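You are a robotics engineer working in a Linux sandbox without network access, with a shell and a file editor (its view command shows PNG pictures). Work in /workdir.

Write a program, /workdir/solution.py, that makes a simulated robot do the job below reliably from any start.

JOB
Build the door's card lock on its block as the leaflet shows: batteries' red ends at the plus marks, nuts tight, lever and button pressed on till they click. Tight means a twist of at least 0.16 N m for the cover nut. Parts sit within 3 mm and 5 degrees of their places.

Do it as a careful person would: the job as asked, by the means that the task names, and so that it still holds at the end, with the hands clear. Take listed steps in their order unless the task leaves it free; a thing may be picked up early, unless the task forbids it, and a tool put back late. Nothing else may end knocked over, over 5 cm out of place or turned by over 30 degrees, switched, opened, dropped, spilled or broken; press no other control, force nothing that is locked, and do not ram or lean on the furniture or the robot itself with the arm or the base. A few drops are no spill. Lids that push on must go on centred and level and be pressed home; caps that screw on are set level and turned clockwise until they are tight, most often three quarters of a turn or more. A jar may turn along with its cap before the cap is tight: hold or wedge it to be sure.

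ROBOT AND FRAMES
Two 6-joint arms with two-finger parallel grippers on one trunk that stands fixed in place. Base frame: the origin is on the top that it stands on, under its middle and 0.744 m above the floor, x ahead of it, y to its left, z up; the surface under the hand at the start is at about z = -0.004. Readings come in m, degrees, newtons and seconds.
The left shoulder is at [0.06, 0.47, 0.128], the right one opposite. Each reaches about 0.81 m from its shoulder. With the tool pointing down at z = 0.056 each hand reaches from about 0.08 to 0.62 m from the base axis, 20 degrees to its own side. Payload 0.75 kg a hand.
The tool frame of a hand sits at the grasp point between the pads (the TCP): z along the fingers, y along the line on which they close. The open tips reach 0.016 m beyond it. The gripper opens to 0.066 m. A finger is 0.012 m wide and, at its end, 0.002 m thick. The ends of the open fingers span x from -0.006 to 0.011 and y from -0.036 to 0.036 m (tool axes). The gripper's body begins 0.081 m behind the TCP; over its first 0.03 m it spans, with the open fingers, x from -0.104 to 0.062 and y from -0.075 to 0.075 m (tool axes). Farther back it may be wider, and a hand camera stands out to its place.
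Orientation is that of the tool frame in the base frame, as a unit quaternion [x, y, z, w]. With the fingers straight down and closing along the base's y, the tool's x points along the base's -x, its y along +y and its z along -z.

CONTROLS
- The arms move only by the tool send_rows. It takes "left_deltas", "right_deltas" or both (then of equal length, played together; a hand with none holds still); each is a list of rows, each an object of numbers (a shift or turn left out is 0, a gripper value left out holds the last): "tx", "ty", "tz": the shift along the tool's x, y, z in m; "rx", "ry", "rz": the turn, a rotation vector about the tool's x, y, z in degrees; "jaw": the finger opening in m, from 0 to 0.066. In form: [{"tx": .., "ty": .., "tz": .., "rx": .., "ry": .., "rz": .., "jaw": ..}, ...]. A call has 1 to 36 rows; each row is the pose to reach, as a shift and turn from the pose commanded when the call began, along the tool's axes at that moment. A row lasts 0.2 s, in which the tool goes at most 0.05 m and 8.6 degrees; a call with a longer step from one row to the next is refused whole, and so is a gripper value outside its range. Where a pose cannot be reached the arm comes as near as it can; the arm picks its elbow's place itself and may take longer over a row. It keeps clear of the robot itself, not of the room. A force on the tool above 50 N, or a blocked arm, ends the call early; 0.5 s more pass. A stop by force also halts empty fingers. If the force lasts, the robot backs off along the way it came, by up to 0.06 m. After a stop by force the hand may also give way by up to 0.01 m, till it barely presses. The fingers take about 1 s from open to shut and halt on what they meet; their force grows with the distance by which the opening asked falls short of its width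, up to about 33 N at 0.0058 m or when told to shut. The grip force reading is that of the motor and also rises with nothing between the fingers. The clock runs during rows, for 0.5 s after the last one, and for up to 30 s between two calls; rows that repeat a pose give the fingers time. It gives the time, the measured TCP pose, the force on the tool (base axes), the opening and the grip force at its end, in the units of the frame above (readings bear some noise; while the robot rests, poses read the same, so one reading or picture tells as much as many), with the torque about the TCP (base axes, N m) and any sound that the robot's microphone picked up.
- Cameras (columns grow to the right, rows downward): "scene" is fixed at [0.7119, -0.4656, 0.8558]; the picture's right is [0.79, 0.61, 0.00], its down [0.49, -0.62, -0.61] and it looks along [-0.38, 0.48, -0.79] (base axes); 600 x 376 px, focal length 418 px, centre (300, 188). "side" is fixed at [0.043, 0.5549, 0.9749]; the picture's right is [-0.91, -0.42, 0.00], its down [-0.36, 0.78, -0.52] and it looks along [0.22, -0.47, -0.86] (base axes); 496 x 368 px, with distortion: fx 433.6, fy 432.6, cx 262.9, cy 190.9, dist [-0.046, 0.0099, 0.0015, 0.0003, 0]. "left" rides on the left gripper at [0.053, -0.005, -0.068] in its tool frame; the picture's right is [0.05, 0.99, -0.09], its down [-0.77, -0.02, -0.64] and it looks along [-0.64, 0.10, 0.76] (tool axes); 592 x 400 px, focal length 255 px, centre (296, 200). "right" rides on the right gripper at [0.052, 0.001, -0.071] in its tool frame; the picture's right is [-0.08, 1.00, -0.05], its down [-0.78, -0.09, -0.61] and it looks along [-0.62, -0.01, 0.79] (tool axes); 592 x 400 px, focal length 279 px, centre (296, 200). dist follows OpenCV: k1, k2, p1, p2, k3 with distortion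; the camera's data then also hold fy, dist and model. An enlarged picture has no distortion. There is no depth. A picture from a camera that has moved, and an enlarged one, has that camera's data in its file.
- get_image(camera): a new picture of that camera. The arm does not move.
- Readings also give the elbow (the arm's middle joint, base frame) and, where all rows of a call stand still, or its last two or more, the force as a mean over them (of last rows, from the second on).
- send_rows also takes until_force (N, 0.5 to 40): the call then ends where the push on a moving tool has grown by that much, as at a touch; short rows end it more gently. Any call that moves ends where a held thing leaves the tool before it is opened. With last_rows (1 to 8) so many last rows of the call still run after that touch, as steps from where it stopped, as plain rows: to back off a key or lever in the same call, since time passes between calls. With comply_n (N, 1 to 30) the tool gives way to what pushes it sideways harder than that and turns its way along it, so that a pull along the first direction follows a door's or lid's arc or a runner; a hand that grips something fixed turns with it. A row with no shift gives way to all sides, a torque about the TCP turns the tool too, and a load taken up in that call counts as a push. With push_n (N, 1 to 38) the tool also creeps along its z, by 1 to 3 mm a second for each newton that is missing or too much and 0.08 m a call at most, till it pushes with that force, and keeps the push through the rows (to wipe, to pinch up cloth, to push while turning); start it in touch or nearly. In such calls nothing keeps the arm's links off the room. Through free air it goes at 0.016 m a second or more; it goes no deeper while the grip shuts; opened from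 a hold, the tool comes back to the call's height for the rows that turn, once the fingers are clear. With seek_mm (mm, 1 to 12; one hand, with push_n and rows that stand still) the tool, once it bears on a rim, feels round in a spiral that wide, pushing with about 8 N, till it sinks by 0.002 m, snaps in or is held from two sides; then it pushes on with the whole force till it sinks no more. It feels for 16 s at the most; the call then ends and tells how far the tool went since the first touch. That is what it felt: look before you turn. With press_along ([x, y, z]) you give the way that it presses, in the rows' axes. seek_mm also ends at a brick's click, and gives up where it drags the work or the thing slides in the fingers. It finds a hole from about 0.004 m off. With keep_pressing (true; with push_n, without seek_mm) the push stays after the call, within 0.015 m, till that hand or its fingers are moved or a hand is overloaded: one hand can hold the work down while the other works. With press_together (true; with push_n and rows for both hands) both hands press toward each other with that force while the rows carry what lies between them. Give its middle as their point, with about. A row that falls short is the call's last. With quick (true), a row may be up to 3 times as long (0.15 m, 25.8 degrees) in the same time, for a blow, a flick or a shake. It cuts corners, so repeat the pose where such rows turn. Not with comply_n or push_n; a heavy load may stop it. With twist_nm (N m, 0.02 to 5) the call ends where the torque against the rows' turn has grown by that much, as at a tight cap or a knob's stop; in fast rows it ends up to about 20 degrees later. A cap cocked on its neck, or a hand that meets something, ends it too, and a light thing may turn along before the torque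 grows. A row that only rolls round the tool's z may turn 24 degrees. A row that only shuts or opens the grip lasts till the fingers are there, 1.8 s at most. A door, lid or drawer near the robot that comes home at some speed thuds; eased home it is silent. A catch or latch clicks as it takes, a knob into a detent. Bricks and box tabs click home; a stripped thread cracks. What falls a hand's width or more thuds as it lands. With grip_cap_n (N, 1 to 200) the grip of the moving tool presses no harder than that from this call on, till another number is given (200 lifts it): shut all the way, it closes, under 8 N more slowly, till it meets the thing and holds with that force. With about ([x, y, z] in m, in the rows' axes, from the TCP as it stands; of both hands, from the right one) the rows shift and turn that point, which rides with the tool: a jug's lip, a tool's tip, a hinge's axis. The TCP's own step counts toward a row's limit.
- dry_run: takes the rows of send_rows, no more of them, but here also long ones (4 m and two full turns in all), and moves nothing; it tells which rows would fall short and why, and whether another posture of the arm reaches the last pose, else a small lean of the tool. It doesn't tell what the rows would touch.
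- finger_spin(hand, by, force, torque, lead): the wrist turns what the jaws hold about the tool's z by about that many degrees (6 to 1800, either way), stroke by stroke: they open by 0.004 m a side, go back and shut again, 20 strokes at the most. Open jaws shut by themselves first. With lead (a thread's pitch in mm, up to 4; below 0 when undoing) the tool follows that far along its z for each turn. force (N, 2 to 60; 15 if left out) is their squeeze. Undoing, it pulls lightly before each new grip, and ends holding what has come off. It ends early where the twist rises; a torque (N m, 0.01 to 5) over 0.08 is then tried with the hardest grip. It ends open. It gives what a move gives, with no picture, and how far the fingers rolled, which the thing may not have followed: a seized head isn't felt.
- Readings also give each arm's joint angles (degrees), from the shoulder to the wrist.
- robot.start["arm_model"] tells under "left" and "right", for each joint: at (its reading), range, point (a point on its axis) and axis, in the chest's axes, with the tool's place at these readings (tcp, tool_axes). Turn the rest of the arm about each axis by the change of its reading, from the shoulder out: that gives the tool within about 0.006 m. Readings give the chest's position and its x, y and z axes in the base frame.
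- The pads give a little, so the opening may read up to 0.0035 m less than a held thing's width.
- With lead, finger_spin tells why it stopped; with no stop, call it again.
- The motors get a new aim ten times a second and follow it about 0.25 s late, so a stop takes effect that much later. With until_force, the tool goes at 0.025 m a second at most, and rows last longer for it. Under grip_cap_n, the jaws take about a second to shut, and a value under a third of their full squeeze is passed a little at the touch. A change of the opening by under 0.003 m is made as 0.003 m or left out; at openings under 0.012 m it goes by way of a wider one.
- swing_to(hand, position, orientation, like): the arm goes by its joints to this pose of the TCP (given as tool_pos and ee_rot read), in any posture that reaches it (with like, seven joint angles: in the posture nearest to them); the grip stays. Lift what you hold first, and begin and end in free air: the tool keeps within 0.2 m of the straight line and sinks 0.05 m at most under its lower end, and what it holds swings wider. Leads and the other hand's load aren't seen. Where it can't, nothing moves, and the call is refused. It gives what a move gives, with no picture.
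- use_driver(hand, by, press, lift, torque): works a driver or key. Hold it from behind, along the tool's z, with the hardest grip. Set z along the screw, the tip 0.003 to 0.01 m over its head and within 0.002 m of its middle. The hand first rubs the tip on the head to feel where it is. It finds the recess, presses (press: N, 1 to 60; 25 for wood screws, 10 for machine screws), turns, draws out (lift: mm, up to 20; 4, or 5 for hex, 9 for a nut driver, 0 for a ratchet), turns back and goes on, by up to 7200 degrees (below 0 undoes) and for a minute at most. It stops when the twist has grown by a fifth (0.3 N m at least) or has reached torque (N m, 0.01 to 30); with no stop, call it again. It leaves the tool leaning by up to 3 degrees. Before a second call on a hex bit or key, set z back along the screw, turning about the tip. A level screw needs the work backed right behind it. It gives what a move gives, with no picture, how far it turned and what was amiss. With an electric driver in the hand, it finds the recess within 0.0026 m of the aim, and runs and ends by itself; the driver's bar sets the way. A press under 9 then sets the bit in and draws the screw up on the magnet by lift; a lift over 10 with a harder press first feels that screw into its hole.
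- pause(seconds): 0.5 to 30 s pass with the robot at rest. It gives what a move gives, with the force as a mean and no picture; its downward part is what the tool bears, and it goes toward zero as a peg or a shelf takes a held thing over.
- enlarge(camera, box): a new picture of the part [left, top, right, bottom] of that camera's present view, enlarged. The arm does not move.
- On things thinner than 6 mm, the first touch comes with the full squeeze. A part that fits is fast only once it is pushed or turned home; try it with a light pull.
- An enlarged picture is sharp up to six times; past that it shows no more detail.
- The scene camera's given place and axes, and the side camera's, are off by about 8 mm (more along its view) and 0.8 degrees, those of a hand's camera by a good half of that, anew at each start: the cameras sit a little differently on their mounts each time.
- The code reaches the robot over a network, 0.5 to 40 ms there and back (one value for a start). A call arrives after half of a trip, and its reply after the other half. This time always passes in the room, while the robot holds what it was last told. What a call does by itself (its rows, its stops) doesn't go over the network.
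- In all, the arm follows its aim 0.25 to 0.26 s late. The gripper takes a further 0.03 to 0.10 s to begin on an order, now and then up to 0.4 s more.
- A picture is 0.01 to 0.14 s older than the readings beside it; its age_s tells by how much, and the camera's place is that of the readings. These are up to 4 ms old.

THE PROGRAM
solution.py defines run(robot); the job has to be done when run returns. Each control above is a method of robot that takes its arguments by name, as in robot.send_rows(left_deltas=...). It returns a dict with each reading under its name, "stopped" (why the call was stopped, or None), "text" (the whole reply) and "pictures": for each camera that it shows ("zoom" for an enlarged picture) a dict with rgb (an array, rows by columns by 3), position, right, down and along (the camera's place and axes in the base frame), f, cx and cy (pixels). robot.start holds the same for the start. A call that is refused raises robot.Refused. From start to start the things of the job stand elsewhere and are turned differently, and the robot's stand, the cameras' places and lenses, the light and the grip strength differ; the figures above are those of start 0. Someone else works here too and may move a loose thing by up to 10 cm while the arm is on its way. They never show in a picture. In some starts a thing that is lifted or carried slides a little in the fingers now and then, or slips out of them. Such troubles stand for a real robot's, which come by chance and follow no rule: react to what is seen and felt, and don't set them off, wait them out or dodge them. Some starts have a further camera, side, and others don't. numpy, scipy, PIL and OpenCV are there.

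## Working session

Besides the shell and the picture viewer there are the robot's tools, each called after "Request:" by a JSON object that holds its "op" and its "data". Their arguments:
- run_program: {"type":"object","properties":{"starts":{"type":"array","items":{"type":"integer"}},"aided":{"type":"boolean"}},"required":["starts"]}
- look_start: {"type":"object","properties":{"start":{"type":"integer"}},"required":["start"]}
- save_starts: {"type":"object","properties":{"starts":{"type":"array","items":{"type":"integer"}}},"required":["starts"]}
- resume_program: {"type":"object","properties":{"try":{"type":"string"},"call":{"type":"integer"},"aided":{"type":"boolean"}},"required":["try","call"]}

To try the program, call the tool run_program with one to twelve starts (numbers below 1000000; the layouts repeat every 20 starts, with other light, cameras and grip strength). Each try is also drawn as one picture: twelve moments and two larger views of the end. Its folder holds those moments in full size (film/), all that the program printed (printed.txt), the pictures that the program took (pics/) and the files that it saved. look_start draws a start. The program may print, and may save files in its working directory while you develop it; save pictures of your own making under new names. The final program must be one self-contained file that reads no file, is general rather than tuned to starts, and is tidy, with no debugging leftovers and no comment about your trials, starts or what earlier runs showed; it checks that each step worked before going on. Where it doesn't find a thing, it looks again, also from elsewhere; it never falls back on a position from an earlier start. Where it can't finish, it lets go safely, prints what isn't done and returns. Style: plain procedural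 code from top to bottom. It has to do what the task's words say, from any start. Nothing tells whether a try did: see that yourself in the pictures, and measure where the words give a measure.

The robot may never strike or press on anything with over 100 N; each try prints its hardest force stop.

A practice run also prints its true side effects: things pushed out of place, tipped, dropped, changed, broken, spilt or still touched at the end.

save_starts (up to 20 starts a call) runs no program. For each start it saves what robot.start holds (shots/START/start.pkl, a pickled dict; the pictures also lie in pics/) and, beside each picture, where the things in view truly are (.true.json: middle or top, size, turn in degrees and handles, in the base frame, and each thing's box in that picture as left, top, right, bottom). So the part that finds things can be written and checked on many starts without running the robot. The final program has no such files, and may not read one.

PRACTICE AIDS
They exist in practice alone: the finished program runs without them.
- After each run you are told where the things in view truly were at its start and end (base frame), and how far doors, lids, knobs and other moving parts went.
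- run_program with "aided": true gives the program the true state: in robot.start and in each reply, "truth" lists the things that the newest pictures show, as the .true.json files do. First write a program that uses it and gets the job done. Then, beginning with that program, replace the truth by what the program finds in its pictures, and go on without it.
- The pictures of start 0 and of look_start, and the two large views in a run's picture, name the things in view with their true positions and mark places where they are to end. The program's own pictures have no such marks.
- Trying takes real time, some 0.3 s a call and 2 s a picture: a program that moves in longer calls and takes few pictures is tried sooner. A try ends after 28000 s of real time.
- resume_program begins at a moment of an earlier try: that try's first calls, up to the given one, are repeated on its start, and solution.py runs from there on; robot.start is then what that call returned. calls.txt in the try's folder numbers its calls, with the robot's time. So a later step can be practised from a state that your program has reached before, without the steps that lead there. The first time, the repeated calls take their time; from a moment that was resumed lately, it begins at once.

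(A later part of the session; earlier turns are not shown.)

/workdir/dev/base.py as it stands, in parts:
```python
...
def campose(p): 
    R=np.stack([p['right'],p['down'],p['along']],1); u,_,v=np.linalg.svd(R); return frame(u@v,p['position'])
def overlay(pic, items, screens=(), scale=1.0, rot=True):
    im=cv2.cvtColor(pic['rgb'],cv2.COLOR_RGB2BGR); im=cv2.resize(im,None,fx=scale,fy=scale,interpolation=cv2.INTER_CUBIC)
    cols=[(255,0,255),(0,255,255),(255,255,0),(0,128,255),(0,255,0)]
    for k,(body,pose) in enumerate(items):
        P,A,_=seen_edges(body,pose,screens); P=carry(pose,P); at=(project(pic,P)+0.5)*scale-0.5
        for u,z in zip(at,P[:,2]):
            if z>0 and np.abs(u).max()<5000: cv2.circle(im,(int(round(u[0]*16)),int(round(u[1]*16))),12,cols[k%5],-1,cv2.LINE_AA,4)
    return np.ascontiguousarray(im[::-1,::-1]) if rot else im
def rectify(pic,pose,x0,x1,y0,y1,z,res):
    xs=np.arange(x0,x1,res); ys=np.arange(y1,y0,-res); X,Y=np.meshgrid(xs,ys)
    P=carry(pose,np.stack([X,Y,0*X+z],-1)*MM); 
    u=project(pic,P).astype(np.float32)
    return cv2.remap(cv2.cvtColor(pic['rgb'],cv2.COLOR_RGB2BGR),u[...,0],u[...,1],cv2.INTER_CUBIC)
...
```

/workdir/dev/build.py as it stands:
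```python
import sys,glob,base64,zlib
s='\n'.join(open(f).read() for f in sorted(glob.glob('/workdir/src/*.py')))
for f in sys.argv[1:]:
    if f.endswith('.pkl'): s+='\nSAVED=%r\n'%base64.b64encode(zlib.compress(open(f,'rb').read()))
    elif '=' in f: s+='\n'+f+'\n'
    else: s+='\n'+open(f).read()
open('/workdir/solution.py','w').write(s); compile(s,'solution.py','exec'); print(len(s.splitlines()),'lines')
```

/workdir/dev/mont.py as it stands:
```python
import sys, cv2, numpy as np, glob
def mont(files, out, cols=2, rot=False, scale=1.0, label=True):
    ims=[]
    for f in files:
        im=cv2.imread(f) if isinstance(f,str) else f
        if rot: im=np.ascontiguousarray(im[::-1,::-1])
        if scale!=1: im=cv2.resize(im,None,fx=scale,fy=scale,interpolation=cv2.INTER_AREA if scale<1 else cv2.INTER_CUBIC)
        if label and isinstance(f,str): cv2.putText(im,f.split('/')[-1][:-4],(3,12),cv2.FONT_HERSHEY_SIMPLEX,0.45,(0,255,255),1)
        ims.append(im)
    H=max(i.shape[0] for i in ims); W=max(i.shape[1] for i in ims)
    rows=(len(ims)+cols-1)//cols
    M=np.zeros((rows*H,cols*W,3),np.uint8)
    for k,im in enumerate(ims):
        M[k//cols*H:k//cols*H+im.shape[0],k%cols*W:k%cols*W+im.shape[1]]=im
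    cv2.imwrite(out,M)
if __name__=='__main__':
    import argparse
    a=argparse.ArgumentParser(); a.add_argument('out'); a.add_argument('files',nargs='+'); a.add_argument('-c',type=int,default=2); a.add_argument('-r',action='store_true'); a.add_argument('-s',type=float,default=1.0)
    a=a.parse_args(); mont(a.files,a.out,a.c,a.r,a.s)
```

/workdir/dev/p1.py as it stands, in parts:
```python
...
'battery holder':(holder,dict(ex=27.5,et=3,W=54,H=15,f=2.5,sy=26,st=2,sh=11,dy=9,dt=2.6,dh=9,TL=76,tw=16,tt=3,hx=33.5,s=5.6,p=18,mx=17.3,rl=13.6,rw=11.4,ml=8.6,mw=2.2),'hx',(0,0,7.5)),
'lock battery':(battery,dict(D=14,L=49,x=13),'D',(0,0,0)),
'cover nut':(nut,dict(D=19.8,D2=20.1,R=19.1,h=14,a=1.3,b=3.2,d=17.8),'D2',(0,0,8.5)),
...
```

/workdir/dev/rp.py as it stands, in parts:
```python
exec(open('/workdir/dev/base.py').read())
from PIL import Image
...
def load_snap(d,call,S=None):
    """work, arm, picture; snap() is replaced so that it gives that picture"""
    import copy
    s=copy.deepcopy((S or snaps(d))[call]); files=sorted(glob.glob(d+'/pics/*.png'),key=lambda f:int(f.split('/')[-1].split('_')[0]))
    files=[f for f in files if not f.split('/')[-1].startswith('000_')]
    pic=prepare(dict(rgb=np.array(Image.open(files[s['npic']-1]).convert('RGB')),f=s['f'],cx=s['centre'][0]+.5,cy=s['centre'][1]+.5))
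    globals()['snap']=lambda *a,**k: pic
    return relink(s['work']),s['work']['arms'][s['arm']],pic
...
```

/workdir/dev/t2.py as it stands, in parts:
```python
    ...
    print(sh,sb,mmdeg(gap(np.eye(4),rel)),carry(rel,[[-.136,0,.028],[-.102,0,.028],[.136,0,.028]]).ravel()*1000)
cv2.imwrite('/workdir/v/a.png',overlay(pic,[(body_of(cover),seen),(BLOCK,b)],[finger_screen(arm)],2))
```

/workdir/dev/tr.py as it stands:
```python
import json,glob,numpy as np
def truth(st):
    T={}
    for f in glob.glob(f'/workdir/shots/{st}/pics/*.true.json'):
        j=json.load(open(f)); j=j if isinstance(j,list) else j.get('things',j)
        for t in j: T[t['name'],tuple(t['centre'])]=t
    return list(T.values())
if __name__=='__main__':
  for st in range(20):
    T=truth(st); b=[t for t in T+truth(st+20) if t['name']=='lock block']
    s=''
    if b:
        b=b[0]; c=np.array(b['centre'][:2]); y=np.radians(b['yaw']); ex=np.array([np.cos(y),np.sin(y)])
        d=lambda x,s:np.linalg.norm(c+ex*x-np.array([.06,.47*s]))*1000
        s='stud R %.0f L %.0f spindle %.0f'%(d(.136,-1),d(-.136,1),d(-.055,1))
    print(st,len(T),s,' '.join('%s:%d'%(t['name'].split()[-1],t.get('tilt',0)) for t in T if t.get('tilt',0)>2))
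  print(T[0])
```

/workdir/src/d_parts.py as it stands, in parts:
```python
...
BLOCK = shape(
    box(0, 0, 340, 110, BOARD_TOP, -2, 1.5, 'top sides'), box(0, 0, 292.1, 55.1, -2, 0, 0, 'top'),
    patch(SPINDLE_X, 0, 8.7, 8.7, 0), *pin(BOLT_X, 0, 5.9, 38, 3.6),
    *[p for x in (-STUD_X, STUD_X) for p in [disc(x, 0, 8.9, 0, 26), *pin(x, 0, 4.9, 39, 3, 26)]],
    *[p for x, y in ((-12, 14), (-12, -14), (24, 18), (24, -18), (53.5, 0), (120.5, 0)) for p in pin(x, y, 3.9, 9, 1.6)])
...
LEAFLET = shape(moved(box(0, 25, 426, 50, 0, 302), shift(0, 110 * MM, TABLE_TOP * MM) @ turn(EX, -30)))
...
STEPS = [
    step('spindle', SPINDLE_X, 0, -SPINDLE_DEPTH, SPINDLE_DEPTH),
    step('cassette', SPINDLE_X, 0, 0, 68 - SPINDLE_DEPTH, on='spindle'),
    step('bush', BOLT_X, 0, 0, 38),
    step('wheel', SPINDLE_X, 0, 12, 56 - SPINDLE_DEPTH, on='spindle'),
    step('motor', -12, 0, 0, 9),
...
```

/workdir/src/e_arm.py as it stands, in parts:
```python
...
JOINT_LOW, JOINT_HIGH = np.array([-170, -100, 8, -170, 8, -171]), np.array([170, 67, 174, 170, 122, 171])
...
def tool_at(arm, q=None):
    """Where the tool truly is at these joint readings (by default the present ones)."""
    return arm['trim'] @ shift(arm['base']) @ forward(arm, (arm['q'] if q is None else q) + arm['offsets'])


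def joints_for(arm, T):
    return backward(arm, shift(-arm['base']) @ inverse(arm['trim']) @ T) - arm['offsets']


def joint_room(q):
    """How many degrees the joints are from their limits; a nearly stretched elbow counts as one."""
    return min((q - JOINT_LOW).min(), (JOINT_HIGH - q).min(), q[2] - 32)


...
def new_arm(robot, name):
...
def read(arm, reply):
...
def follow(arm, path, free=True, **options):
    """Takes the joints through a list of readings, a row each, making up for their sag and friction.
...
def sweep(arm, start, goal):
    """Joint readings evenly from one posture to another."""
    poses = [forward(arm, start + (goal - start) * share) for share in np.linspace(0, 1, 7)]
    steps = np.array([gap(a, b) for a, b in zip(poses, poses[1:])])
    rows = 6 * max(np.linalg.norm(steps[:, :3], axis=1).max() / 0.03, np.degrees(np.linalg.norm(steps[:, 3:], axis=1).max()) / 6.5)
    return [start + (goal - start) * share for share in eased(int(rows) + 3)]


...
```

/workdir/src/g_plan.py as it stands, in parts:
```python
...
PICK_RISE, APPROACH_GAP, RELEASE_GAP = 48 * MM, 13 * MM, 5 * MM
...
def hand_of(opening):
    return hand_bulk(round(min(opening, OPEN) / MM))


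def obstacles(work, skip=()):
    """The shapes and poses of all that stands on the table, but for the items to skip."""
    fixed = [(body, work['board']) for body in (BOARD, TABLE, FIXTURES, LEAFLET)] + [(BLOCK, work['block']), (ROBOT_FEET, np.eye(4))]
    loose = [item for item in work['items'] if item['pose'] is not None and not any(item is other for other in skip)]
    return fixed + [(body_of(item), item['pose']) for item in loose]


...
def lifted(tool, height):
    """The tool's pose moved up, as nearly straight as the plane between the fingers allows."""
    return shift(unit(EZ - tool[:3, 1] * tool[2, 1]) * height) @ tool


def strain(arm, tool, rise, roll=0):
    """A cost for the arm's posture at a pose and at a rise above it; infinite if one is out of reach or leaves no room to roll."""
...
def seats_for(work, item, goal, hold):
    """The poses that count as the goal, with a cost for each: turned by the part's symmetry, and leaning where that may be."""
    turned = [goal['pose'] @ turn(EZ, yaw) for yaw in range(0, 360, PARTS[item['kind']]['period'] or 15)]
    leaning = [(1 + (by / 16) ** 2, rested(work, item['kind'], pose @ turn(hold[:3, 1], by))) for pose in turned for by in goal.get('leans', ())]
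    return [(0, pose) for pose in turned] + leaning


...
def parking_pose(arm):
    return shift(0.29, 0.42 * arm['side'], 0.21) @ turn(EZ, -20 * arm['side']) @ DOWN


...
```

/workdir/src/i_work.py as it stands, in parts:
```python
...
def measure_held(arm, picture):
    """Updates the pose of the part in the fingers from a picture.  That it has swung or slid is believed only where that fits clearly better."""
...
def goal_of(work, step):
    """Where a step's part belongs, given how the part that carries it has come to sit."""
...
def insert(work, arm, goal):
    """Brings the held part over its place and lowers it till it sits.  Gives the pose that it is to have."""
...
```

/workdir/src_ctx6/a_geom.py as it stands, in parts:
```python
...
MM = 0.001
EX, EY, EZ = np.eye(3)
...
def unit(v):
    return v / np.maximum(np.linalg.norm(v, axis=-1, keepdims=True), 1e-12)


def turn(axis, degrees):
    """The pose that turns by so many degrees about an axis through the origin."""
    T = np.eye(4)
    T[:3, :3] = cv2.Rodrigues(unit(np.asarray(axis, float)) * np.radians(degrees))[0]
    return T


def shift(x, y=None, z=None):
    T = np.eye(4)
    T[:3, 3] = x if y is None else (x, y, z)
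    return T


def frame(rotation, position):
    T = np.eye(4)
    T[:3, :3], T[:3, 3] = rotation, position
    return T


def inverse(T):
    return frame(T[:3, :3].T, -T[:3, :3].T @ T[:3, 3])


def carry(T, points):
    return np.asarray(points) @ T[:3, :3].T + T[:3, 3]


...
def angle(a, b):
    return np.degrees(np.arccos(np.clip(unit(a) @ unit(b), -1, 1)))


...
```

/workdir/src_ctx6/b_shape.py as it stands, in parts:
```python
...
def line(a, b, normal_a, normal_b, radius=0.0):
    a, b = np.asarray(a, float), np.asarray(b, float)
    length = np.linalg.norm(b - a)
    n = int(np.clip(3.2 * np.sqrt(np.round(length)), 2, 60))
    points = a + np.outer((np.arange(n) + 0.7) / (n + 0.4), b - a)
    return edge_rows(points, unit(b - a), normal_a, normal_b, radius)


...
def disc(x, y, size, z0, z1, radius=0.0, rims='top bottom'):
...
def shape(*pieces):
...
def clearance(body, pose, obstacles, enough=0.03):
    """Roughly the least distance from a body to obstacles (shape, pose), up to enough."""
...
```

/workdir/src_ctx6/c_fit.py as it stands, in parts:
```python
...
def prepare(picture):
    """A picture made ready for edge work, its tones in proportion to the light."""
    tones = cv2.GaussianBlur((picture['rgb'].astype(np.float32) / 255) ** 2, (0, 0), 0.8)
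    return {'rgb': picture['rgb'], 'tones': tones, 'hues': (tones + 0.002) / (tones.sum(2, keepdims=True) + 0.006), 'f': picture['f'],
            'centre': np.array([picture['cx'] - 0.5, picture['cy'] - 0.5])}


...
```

```bash
cd /workdir && python3 - <<'EOF'
import sys; sys.path.insert(0,'dev')
from tr import *
for st in list(range(20)):
    A,B=truth(st),truth(st+20)
    d=[(min(np.linalg.norm(np.subtract(a['centre'],b['centre'])[:2]) for b in B if b['name']==a['name']) if any(b['name']==a['name'] for b in B) else -1,a['name']) for a in A]
    print(st,'max diff %.0f %s'%(max(d)[0]*1000,max(d)[1]),' | '.join('; '.join(f"{t['centre'][0]*1000:.0f},{t['centre'][1]*1000:.0f} {t['yaw']:.0f}" for t in T if 'lock battery'==t['name']) for T in (A,B)))
EOF
```

```text
0 max diff 3 lock lever 501,-234 60; 326,-142 176; 205,-38 -137 | 501,-234 60; 326,-142 176; 205,-38 -137
1 max diff 1 reader circuit 424,-212 -168; 378,-170 96; 190,-141 34 | 424,-212 -168; 378,-170 96; 190,-142 34
2 max diff 1 lock lever 224,-371 -169; 370,-332 3; 259,-241 20 | 224,-371 -169; 370,-332 3; 259,-241 20
3 max diff 1 lock lever 451,-208 24; 166,-178 93; 244,-137 105 | 451,-208 24; 167,-178 93; 244,-137 105
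4 max diff 0 square spindle 250,-288 154; 542,-245 174; 262,-238 36 | 250,-288 154; 542,-245 174; 262,-238 36
5 max diff 7 lock lever 216,-96 104; 225,-182 94; 475,-147 132 | 216,-96 104; 225,-182 94; 475,-147 132
6 max diff 39 lock battery 129,-179 122; 481,-342 21; 281,-265 146 | 129,-179 122; 498,-307 42; 281,-265 146
7 max diff 1 lock battery 166,-170 -45; 220,-177 -65; 94,-55 -92 | 166,-170 -45; 220,-177 -65; 94,-56 -92
8 max diff 3 lock battery 474,-269 -104; 206,-153 49; 403,-200 -69 | 474,-269 -104; 206,-153 49; 406,-199 -67
9 max diff 5 lock battery 510,-86 96; 601,-202 -85; 360,-137 151 | 510,-86 96; 606,-200 -85; 360,-137 151
10 max diff 0 square spindle 288,-271 -128; 506,-218 22; 419,-240 -39 | 288,-271 -128; 506,-218 22; 419,-240 -39
11 max diff 1 lock lever 504,-225 55; 403,-182 -94; 340,-139 13 | 504,-225 55; 403,-182 -94; 340,-139 13
12 max diff 1 lock lever 473,-244 98; 161,-211 -59; 148,-93 -51 | 473,-244 98; 161,-211 -59; 148,-93 -51
13 max diff 0 square spindle 334,-215 -173; 193,-134 170; 241,-183 85 | 334,-215 -173; 193,-134 170; 241,-183 85
14 max diff 2 lock lever 524,-315 174; 222,-305 92; 183,-166 -66 | 524,-315 174; 222,-305 92; 183,-166 -66
15 max diff 0 square spindle 470,-273 -85; 420,-278 -85; 508,-223 86 | 470,-273 -85; 420,-278 -85; 508,-223 86
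16 max diff 9 lock battery 545,-255 -37; 480,-237 -97; 233,-270 -159 | 546,-246 -35; 480,-237 -97; 233,-270 -159
17 max diff 12 lock battery 465,-135 81; 516,-294 -91; 396,-277 88 | 465,-135 81; 504,-294 -91; 396,-277 88
18 max diff 0 square spindle 546,-300 12; 240,-355 176; 505,-168 77 | 546,-300 12; 240,-355 176; 505,-168 77
19 max diff 1 lock motor 172,-190 98; 332,-229 160; 212,-119 71 | 172,-190 98; 332,-230 160; 212,-119 71
```

```bash
cd /workdir && cat > dev/x7.py <<'EOF'
import pickle
def run(robot):
    arm=new_arm(robot,'right'); left=new_arm(robot,'left'); out=[]
    follow(left,sweep(left,left['q'],joints_for(left,parking_pose(left))))
    def zoom(cam,centre,half,tag):
        p=robot.start['pictures'][cam]; T=frame(np.column_stack([p['right'],p['down'],p['along']]),p['position']); c=carry(inverse(T),centre)
        u=np.array([p['cx'],p['cy']])+p['f']*c[:2]/c[2]; h=p['f']*half/c[2]; H,W=p['rgb'].shape[:2]; hh=np.array([h*W/H,h]); u=np.clip(u,hh,(W,H)-hh)
        out.append((tag,cam,tool_at(arm),arm['opening'],robot.enlarge(camera=cam,box=[float(v) for v in (*(u-hh),*(u+hh))])['pictures']['zoom']))
    arm['jaw']=0.027; eye=np.array(robot.start['pictures']['scene']['position']); spot=np.array([.28,-.2,.2]); d=unit(eye-spot)
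    z=unit(-EZ+d*d[2])
    for x in (d,np.cross(d,z),-d):
        T=frame(np.column_stack([x,np.cross(z,x),z]),spot); q=joints_for(arm,T); print(q,joint_room(q)); q=np.clip(q,JOINT_LOW,JOINT_HIGH)
        follow(arm,sweep(arm,arm['q'],q)); zoom('scene',carry(tool_at(arm),(0,0,-.09)),.14,'hand')
    follow(arm,sweep(arm,arm['q'],joints_for(arm,parking_pose(arm))))
    for cam in ('scene','side'):
        if cam in robot.start['pictures']: zoom(cam,np.array([0,0,.1]),.18,'post'); zoom(cam,np.array([.6,0,.1]),.3,'leaf')
    pickle.dump(out,open('z.pkl','wb'))
EOF
python3 dev/build.py dev/x7.py
```

```text
2017 lines
```

Request:
{"op": "run_program", "data": {"starts": [0]}}

```text
start 0: the program ran to its end; ended at 30 s after 13 calls; force stops 0; side effects: none; picture: runs/034_start0/film.png
truly, at the start (base frame, m): square spindle middle [0.427, 0.303, 0.041], turned -14.0 degrees; spring cassette middle [0.4, 0.454, 0.008], turned -47.0 degrees; clutch wheel middle [0.473, 0.341, 0.013], turned -128.0 degrees; bolt bush middle [0.455, 0.377, 0.013], turned 87.0 degrees; lock motor middle [0.33, 0.246, 0.017], turned -178.0 degrees; reader circuit middle [0.218, 0.402, 0.015], turned -77.0 degrees; battery holder middle [0.241, -0.255, 0.014], turned -178.0 degrees; lock battery middle [0.501, -0.234, 0.013], turned 60.0 degrees; lock battery middle [0.326, -0.142, 0.013], turned 176.0 degrees; lock battery middle [0.205, -0.038, 0.013], turned -137.0 degrees; lock cover middle [0.277, 0.041, 0.028], turned 98.0 degrees; cover nut middle [0.321, -0.198, 0.015], turned -21.0 degrees; cover nut middle [0.331, -0.375, 0.006], turned 45.0 degrees; bolt button middle [0.386, -0.377, 0.007], turned 86.0 degrees; lock lever middle [0.172, 0.268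, 0.016], turned -60.0 degrees; lock block middle [0.412, 0.048, 0.049], turned -87.0 degrees
truly, at the end (base frame, m): square spindle middle [0.427, 0.303, 0.041], turned -14.0 degrees; spring cassette middle [0.4, 0.454, 0.008], turned -47.0 degrees; clutch wheel middle [0.473, 0.341, 0.013], turned -128.0 degrees; bolt bush middle [0.455, 0.377, 0.013], turned 87.0 degrees; lock motor middle [0.33, 0.246, 0.017], turned -178.0 degrees; reader circuit middle [0.218, 0.402, 0.015], turned -77.0 degrees; battery holder middle [0.241, -0.255, 0.014], turned -178.0 degrees; lock battery middle [0.501, -0.234, 0.013], turned 60.0 degrees; lock battery middle [0.326, -0.142, 0.013], turned 176.0 degrees; lock battery middle [0.205, -0.038, 0.013], turned -137.0 degrees; lock cover middle [0.277, 0.041, 0.028], turned 98.0 degrees; cover nut middle [0.321, -0.198, 0.015], turned -21.0 degrees; cover nut middle [0.331, -0.375, 0.006], turned 45.0 degrees; bolt button middle [0.386, -0.377, 0.007], turned 86.0 degrees; lock lever middle [0.172, 0.268, 0.016], turned -60.0 degrees; lock block middle [0.412, 0.048, 0.049], turned -87.0 degrees
[ 76.38746112   3.94052964 105.73737954 -48.82620372  91.37219646
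 -63.62270521] 30.627803536072136
[  76.38746112    3.94052964  105.73737954  -48.82620372   91.37219646
 -153.62270521] 17.377294790445177
[ 76.38746112   3.94052964 105.73737954 -48.82620372  91.37219646
 116.37729479] 30.627803536072136
```

```bash
cd /workdir && sed -n 21,40p dev/base.py; cat > /tmp/t4.py <<'EOF'
exec(open('/workdir/dev/base.py').read())
Z=pickle.load(open('/workdir/runs/034_start0/z.pkl','rb')); ims=[]
for k,(tag,cam,T,op,p) in enumerate(Z[:3]):
    pic=prepare(p); C=campose(p); P=inverse(C)@T
    # plane through the tool axis facing the camera
    F=frame(np.column_stack([EY,-EZ,-EX]),(0,0,0)) if k!=1 else frame(np.column_stack([EX,-EZ,EY]),(0,0,0))
    im=rectify(pic,P@F,-130,130,-40,230,0,0.45); im=(255*(im/255)**0.6).astype(np.uint8)
    for v in range(-120,121,20):
        u=int((v+130)/.45); cv2.line(im,(u,0),(u,600),(0,255,255) if v==0 else (0,140,0),1); cv2.putText(im,str(v),(u-12,595),0,0.35,(0,0,255))
    for v in range(-20,230,20):
        u=int((230-v)/.45); cv2.line(im,(0,u),(600,u),(0,255,255) if v==0 else (0,140,0),1); cv2.putText(im,str(v),(0,u),0,0.35,(0,0,255))
    ims.append(im)
cv2.imwrite('/workdir/v/a.png',np.hstack(ims))
EOF
rm -f v/a.png; python3 /tmp/t4.py
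```

```text
def grid(im,x0,x1,y0,y1,res,step):
    im=im.copy()
    for x in np.arange(np.ceil(x0/step)*step,x1,step):
        u=int(round((x-x0)/res)); im[:,u:u+1]=(im[:,u:u+1]*0.6+np.array([255,0,0])*0.4).astype(np.uint8); cv2.putText(im,f'{x:g}',(u+1,10),0,0.33,(0,0,255),1)
    for y in np.arange(np.ceil(y0/step)*step,y1,step):
        v=int(round((y1-y)/res)); im[v:v+1]=(im[v:v+1]*0.6+np.array([255,0,0])*0.4).astype(np.uint8); cv2.putText(im,f'{y:g}',(0,v-1),0,0.33,(0,0,255),1)
    return im
def calibrate(make, P, free, views, rounds=(1.0,0.6,0.35,0.25,0.2), verbose=True):
    """views: list of [pictures, pose, screens]"""
    P=dict(P)
    for width in rounds:
        width*=MM
        body=make(P); H=np.eye(len(free))/2.0**2; g=np.zeros(len(free)); sc=[]
        alts=[]
        for k in free:
            Q=dict(P); Q[k]+=0.01; b=make(Q)
            if len(b['edges'])!=len(body['edges']): Q[k]-=0.02; alts.append((make(Q),-0.01))
            else: alts.append((b,0.01))
        for v in views:
            pr,ex=(v[3]['prior'],v[3]['expected']) if isinstance(v[3],dict) and 'prior' in v[3] else (stiffness(20,20,20,20),v[1])
```

View /workdir/v/a.png

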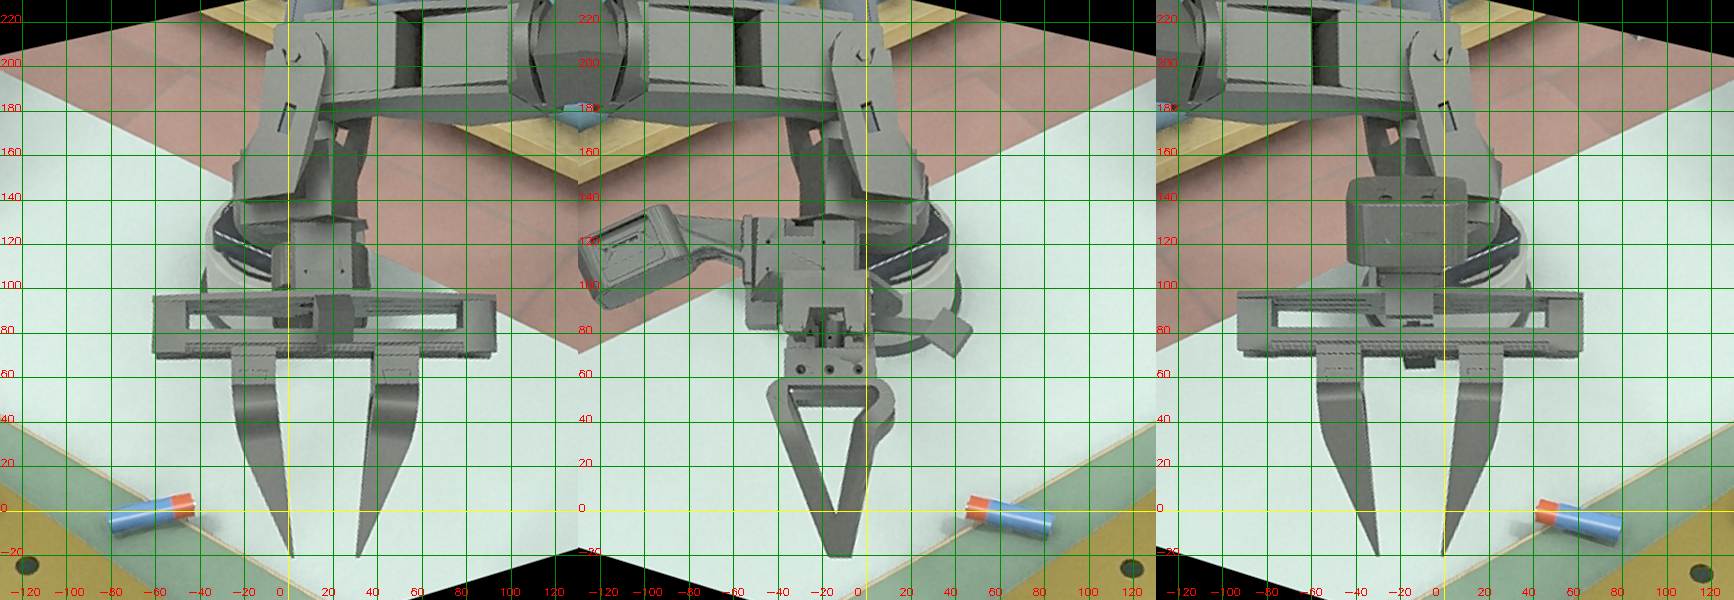

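```bash
cd /workdir && cat > /tmp/t4.py <<'EOF'
exec(open('/workdir/dev/base.py').read())
Z=pickle.load(open('/workdir/runs/034_start0/z.pkl','rb')); ims=[]
B=shift(.412,.048,.053)@turn(EZ,-87)
POST=shape(disc(0,0,116,-4,8),disc(0,0,92,0,60),disc(0,0,50,60,300))
for k,(tag,cam,T,op,p) in enumerate(Z[3:]):
    pic=prepare(p); C=campose(p)
    im=overlay(pic,[(POST,inverse(C)),(LEAFLET,inverse(C)@B),(BLOCK,inverse(C)@B)],rot=False); ims.append(cv2.resize(im,None,fx=450/im.shape[0],fy=450/im.shape[0]))
w=max(i.shape[1] for i in ims); ims=[np.pad(i,((0,0),(0,w-i.shape[1]),(0,0))) for i in ims]
cv2.imwrite('/workdir/v/a.png',np.vstack([np.hstack(ims[:2]),np.hstack(ims[2:])]))
EOF
rm -f v/a.png; python3 /tmp/t4.py
```

```text
(no output)
```

View /workdir/v/a.png

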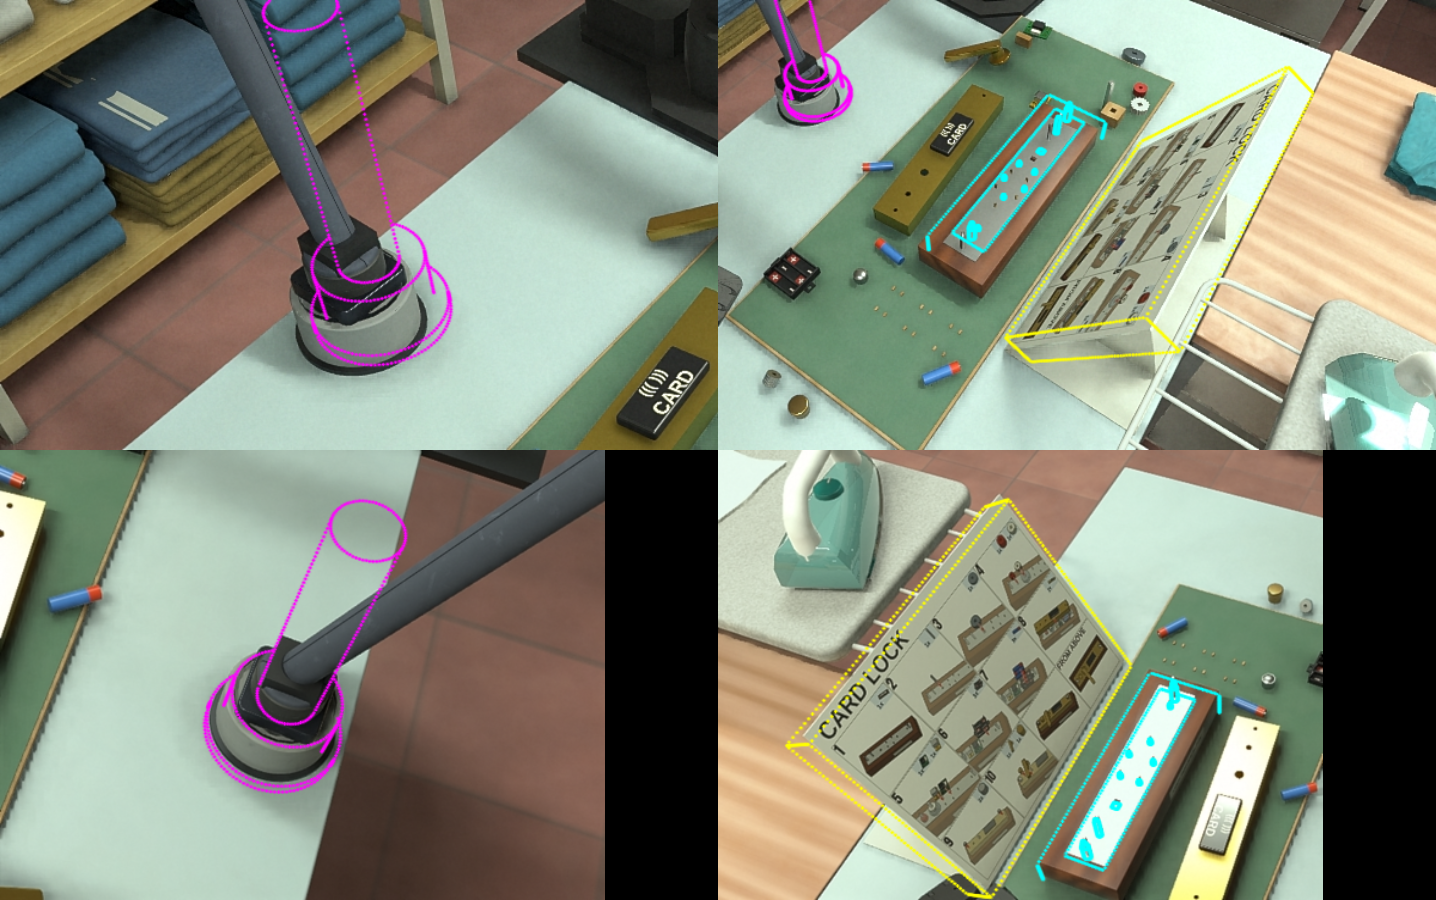

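```bash
cd /workdir && cat > /tmp/t5.py <<'EOF'
exec(open('/workdir/dev/rp.py').read())
for st,call,n in ((66,101,1),(67,188,4),(68,170,4),(71,169,4)):
    work,arm,pic=load_snap(f'/workdir/runs/033_start{st}',call); measure_held(arm,pic); h=arm['held']; goal=goal_of(work,STEPS[n]); hold=inverse(h['pose'])
    things=obstacles(work,[h['item']]); names=['board','table','fix','leaf','block','feet']+[i['kind'] for i in work['items'] if i['pose'] is not None and i is not h['item']]
    for c,pose in seats_for(work,h['item'],goal,hold):
        T=pose@hold; hand=hand_of(h['width']+RELEASE_GAP)
        print(st,'tilt %.0f'%angle(T[:3,2],-EZ),'strain %.1f'%strain(arm,T,goal['hover']),joints_for(arm,T).round(),[(n,hh,round(c*1000,1)) for n,t in zip(names,things) for hh in (0,6,20) if (c:=clearance(hand,lifted(T,hh*MM),[t]))<.002])
EOF
python3 /tmp/t5.py; grep -h "plan motor\|plan cass" runs/033_start{66,67,68,71}/log.txt | sed -E 's/ +/ /g'
```

```text
66 tilt 0 strain 0.0 [ 52.  34.  70.   1.  78. 153.] [('block', 0, np.float64(0.1))]
66 tilt 0 strain 0.0 [  53.   34.   70.    1.   79. -117.] [('block', 0, np.float64(-0.4))]
66 tilt 0 strain 0.0 [ 52.  35.  68.   1.  79. -27.] [('block', 0, np.float64(-0.1))]
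66 tilt 0 strain 0.0 [52. 35. 69.  1. 79. 62.] [('block', 0, np.float64(-0.7))]
67 tilt 8 strain 0.1 [ 53.  38.  63.   2.  74. -42.] [('block', 0, np.float64(0.1))]
67 tilt 8 strain 2.5 [ 56.  49.  42.  -7.  96. 142.] [('block', 0, np.float64(0.1))]
68 tilt 0 strain 0.0 [ 52.  40.  60.   0.  80. -42.] [('block', 0, np.float64(-0.1))]
68 tilt 0 strain 0.0 [ 51.  37.  64.   1.  77. 137.] [('block', 0, np.float64(-0.1))]
71 tilt 0 strain 0.1 [ 47.  41.  56.   2.  84. -47.] [('block', 0, np.float64(0.1))]
71 tilt 0 strain 0.0 [ 46.  40.  59.   2.  83. 132.] [('block', 0, np.float64(0.1))]
[92 187s] plan cassette left w 44.0 tilt 0 direct q [ 12. 25. 94. -1. 62. -85.] cpu 0.3
[108 215s] plan cassette left w 44.0 tilt 16 direct q [10. 36. 77. 4. 83. 3.] cpu 0.9
[177 334s] plan motor left w 19.0 tilt 0 direct q [ 49. 6. 122. 1. 54. -149.] cpu 0.2
[104 204s] plan cassette left w 44.0 tilt 0 direct q [ 13. 10. 120. -6. 51. -85.] cpu 0.3
[179 334s] plan motor left w 19.0 tilt 8 direct q [ 47. 13. 113. 3. 60. -147.] cpu 0.2
[199 374s] plan motor left w 19.0 tilt 8 direct q [ 79. 31. 83. -11. 65. 79.] cpu 0.2
[90 177s] plan cassette left w 44.0 tilt 0 direct q [ 7. 24. 97. -2. 57. 51.] cpu 0.3
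[160 302s] plan motor left w 19.0 tilt 0 direct q [ 69. 3. 127. 0. 49. 137.] cpu 0.1
[180 334s] plan motor left w 22.0 tilt 0 direct q [ 78. 13. 116. 0. 49. 74.] cpu 0.1
[87 181s] plan cassette left w 44.0 tilt 0 direct q [15. 35. 78. 2. 66. 40.] cpu 0.3
[160 305s] plan motor left w 19.0 tilt 0 direct q [ 31. -0. 131. 2. 50. 115.] cpu 0.1
[180 340s] plan motor left w 19.0 tilt 0 direct q [ 76. 27. 92. 2. 62. -18.] cpu 0.1
```

```bash
cd /workdir && ls && wc -l src/*.py
```

```text
data
dev
pics
runs
shots
solution.py
src
src_ctx4
src_ctx6
start0
v
    75 src/a_geom.py
   183 src/b_shape.py
   205 src/c_fit.py
   185 src/d_parts.py
   253 src/e_arm.py
    84 src/f_look.py
   233 src/g_plan.py
   273 src/h_find.py
   419 src/i_work.py
    80 src/j_start.py
  1990 total
```

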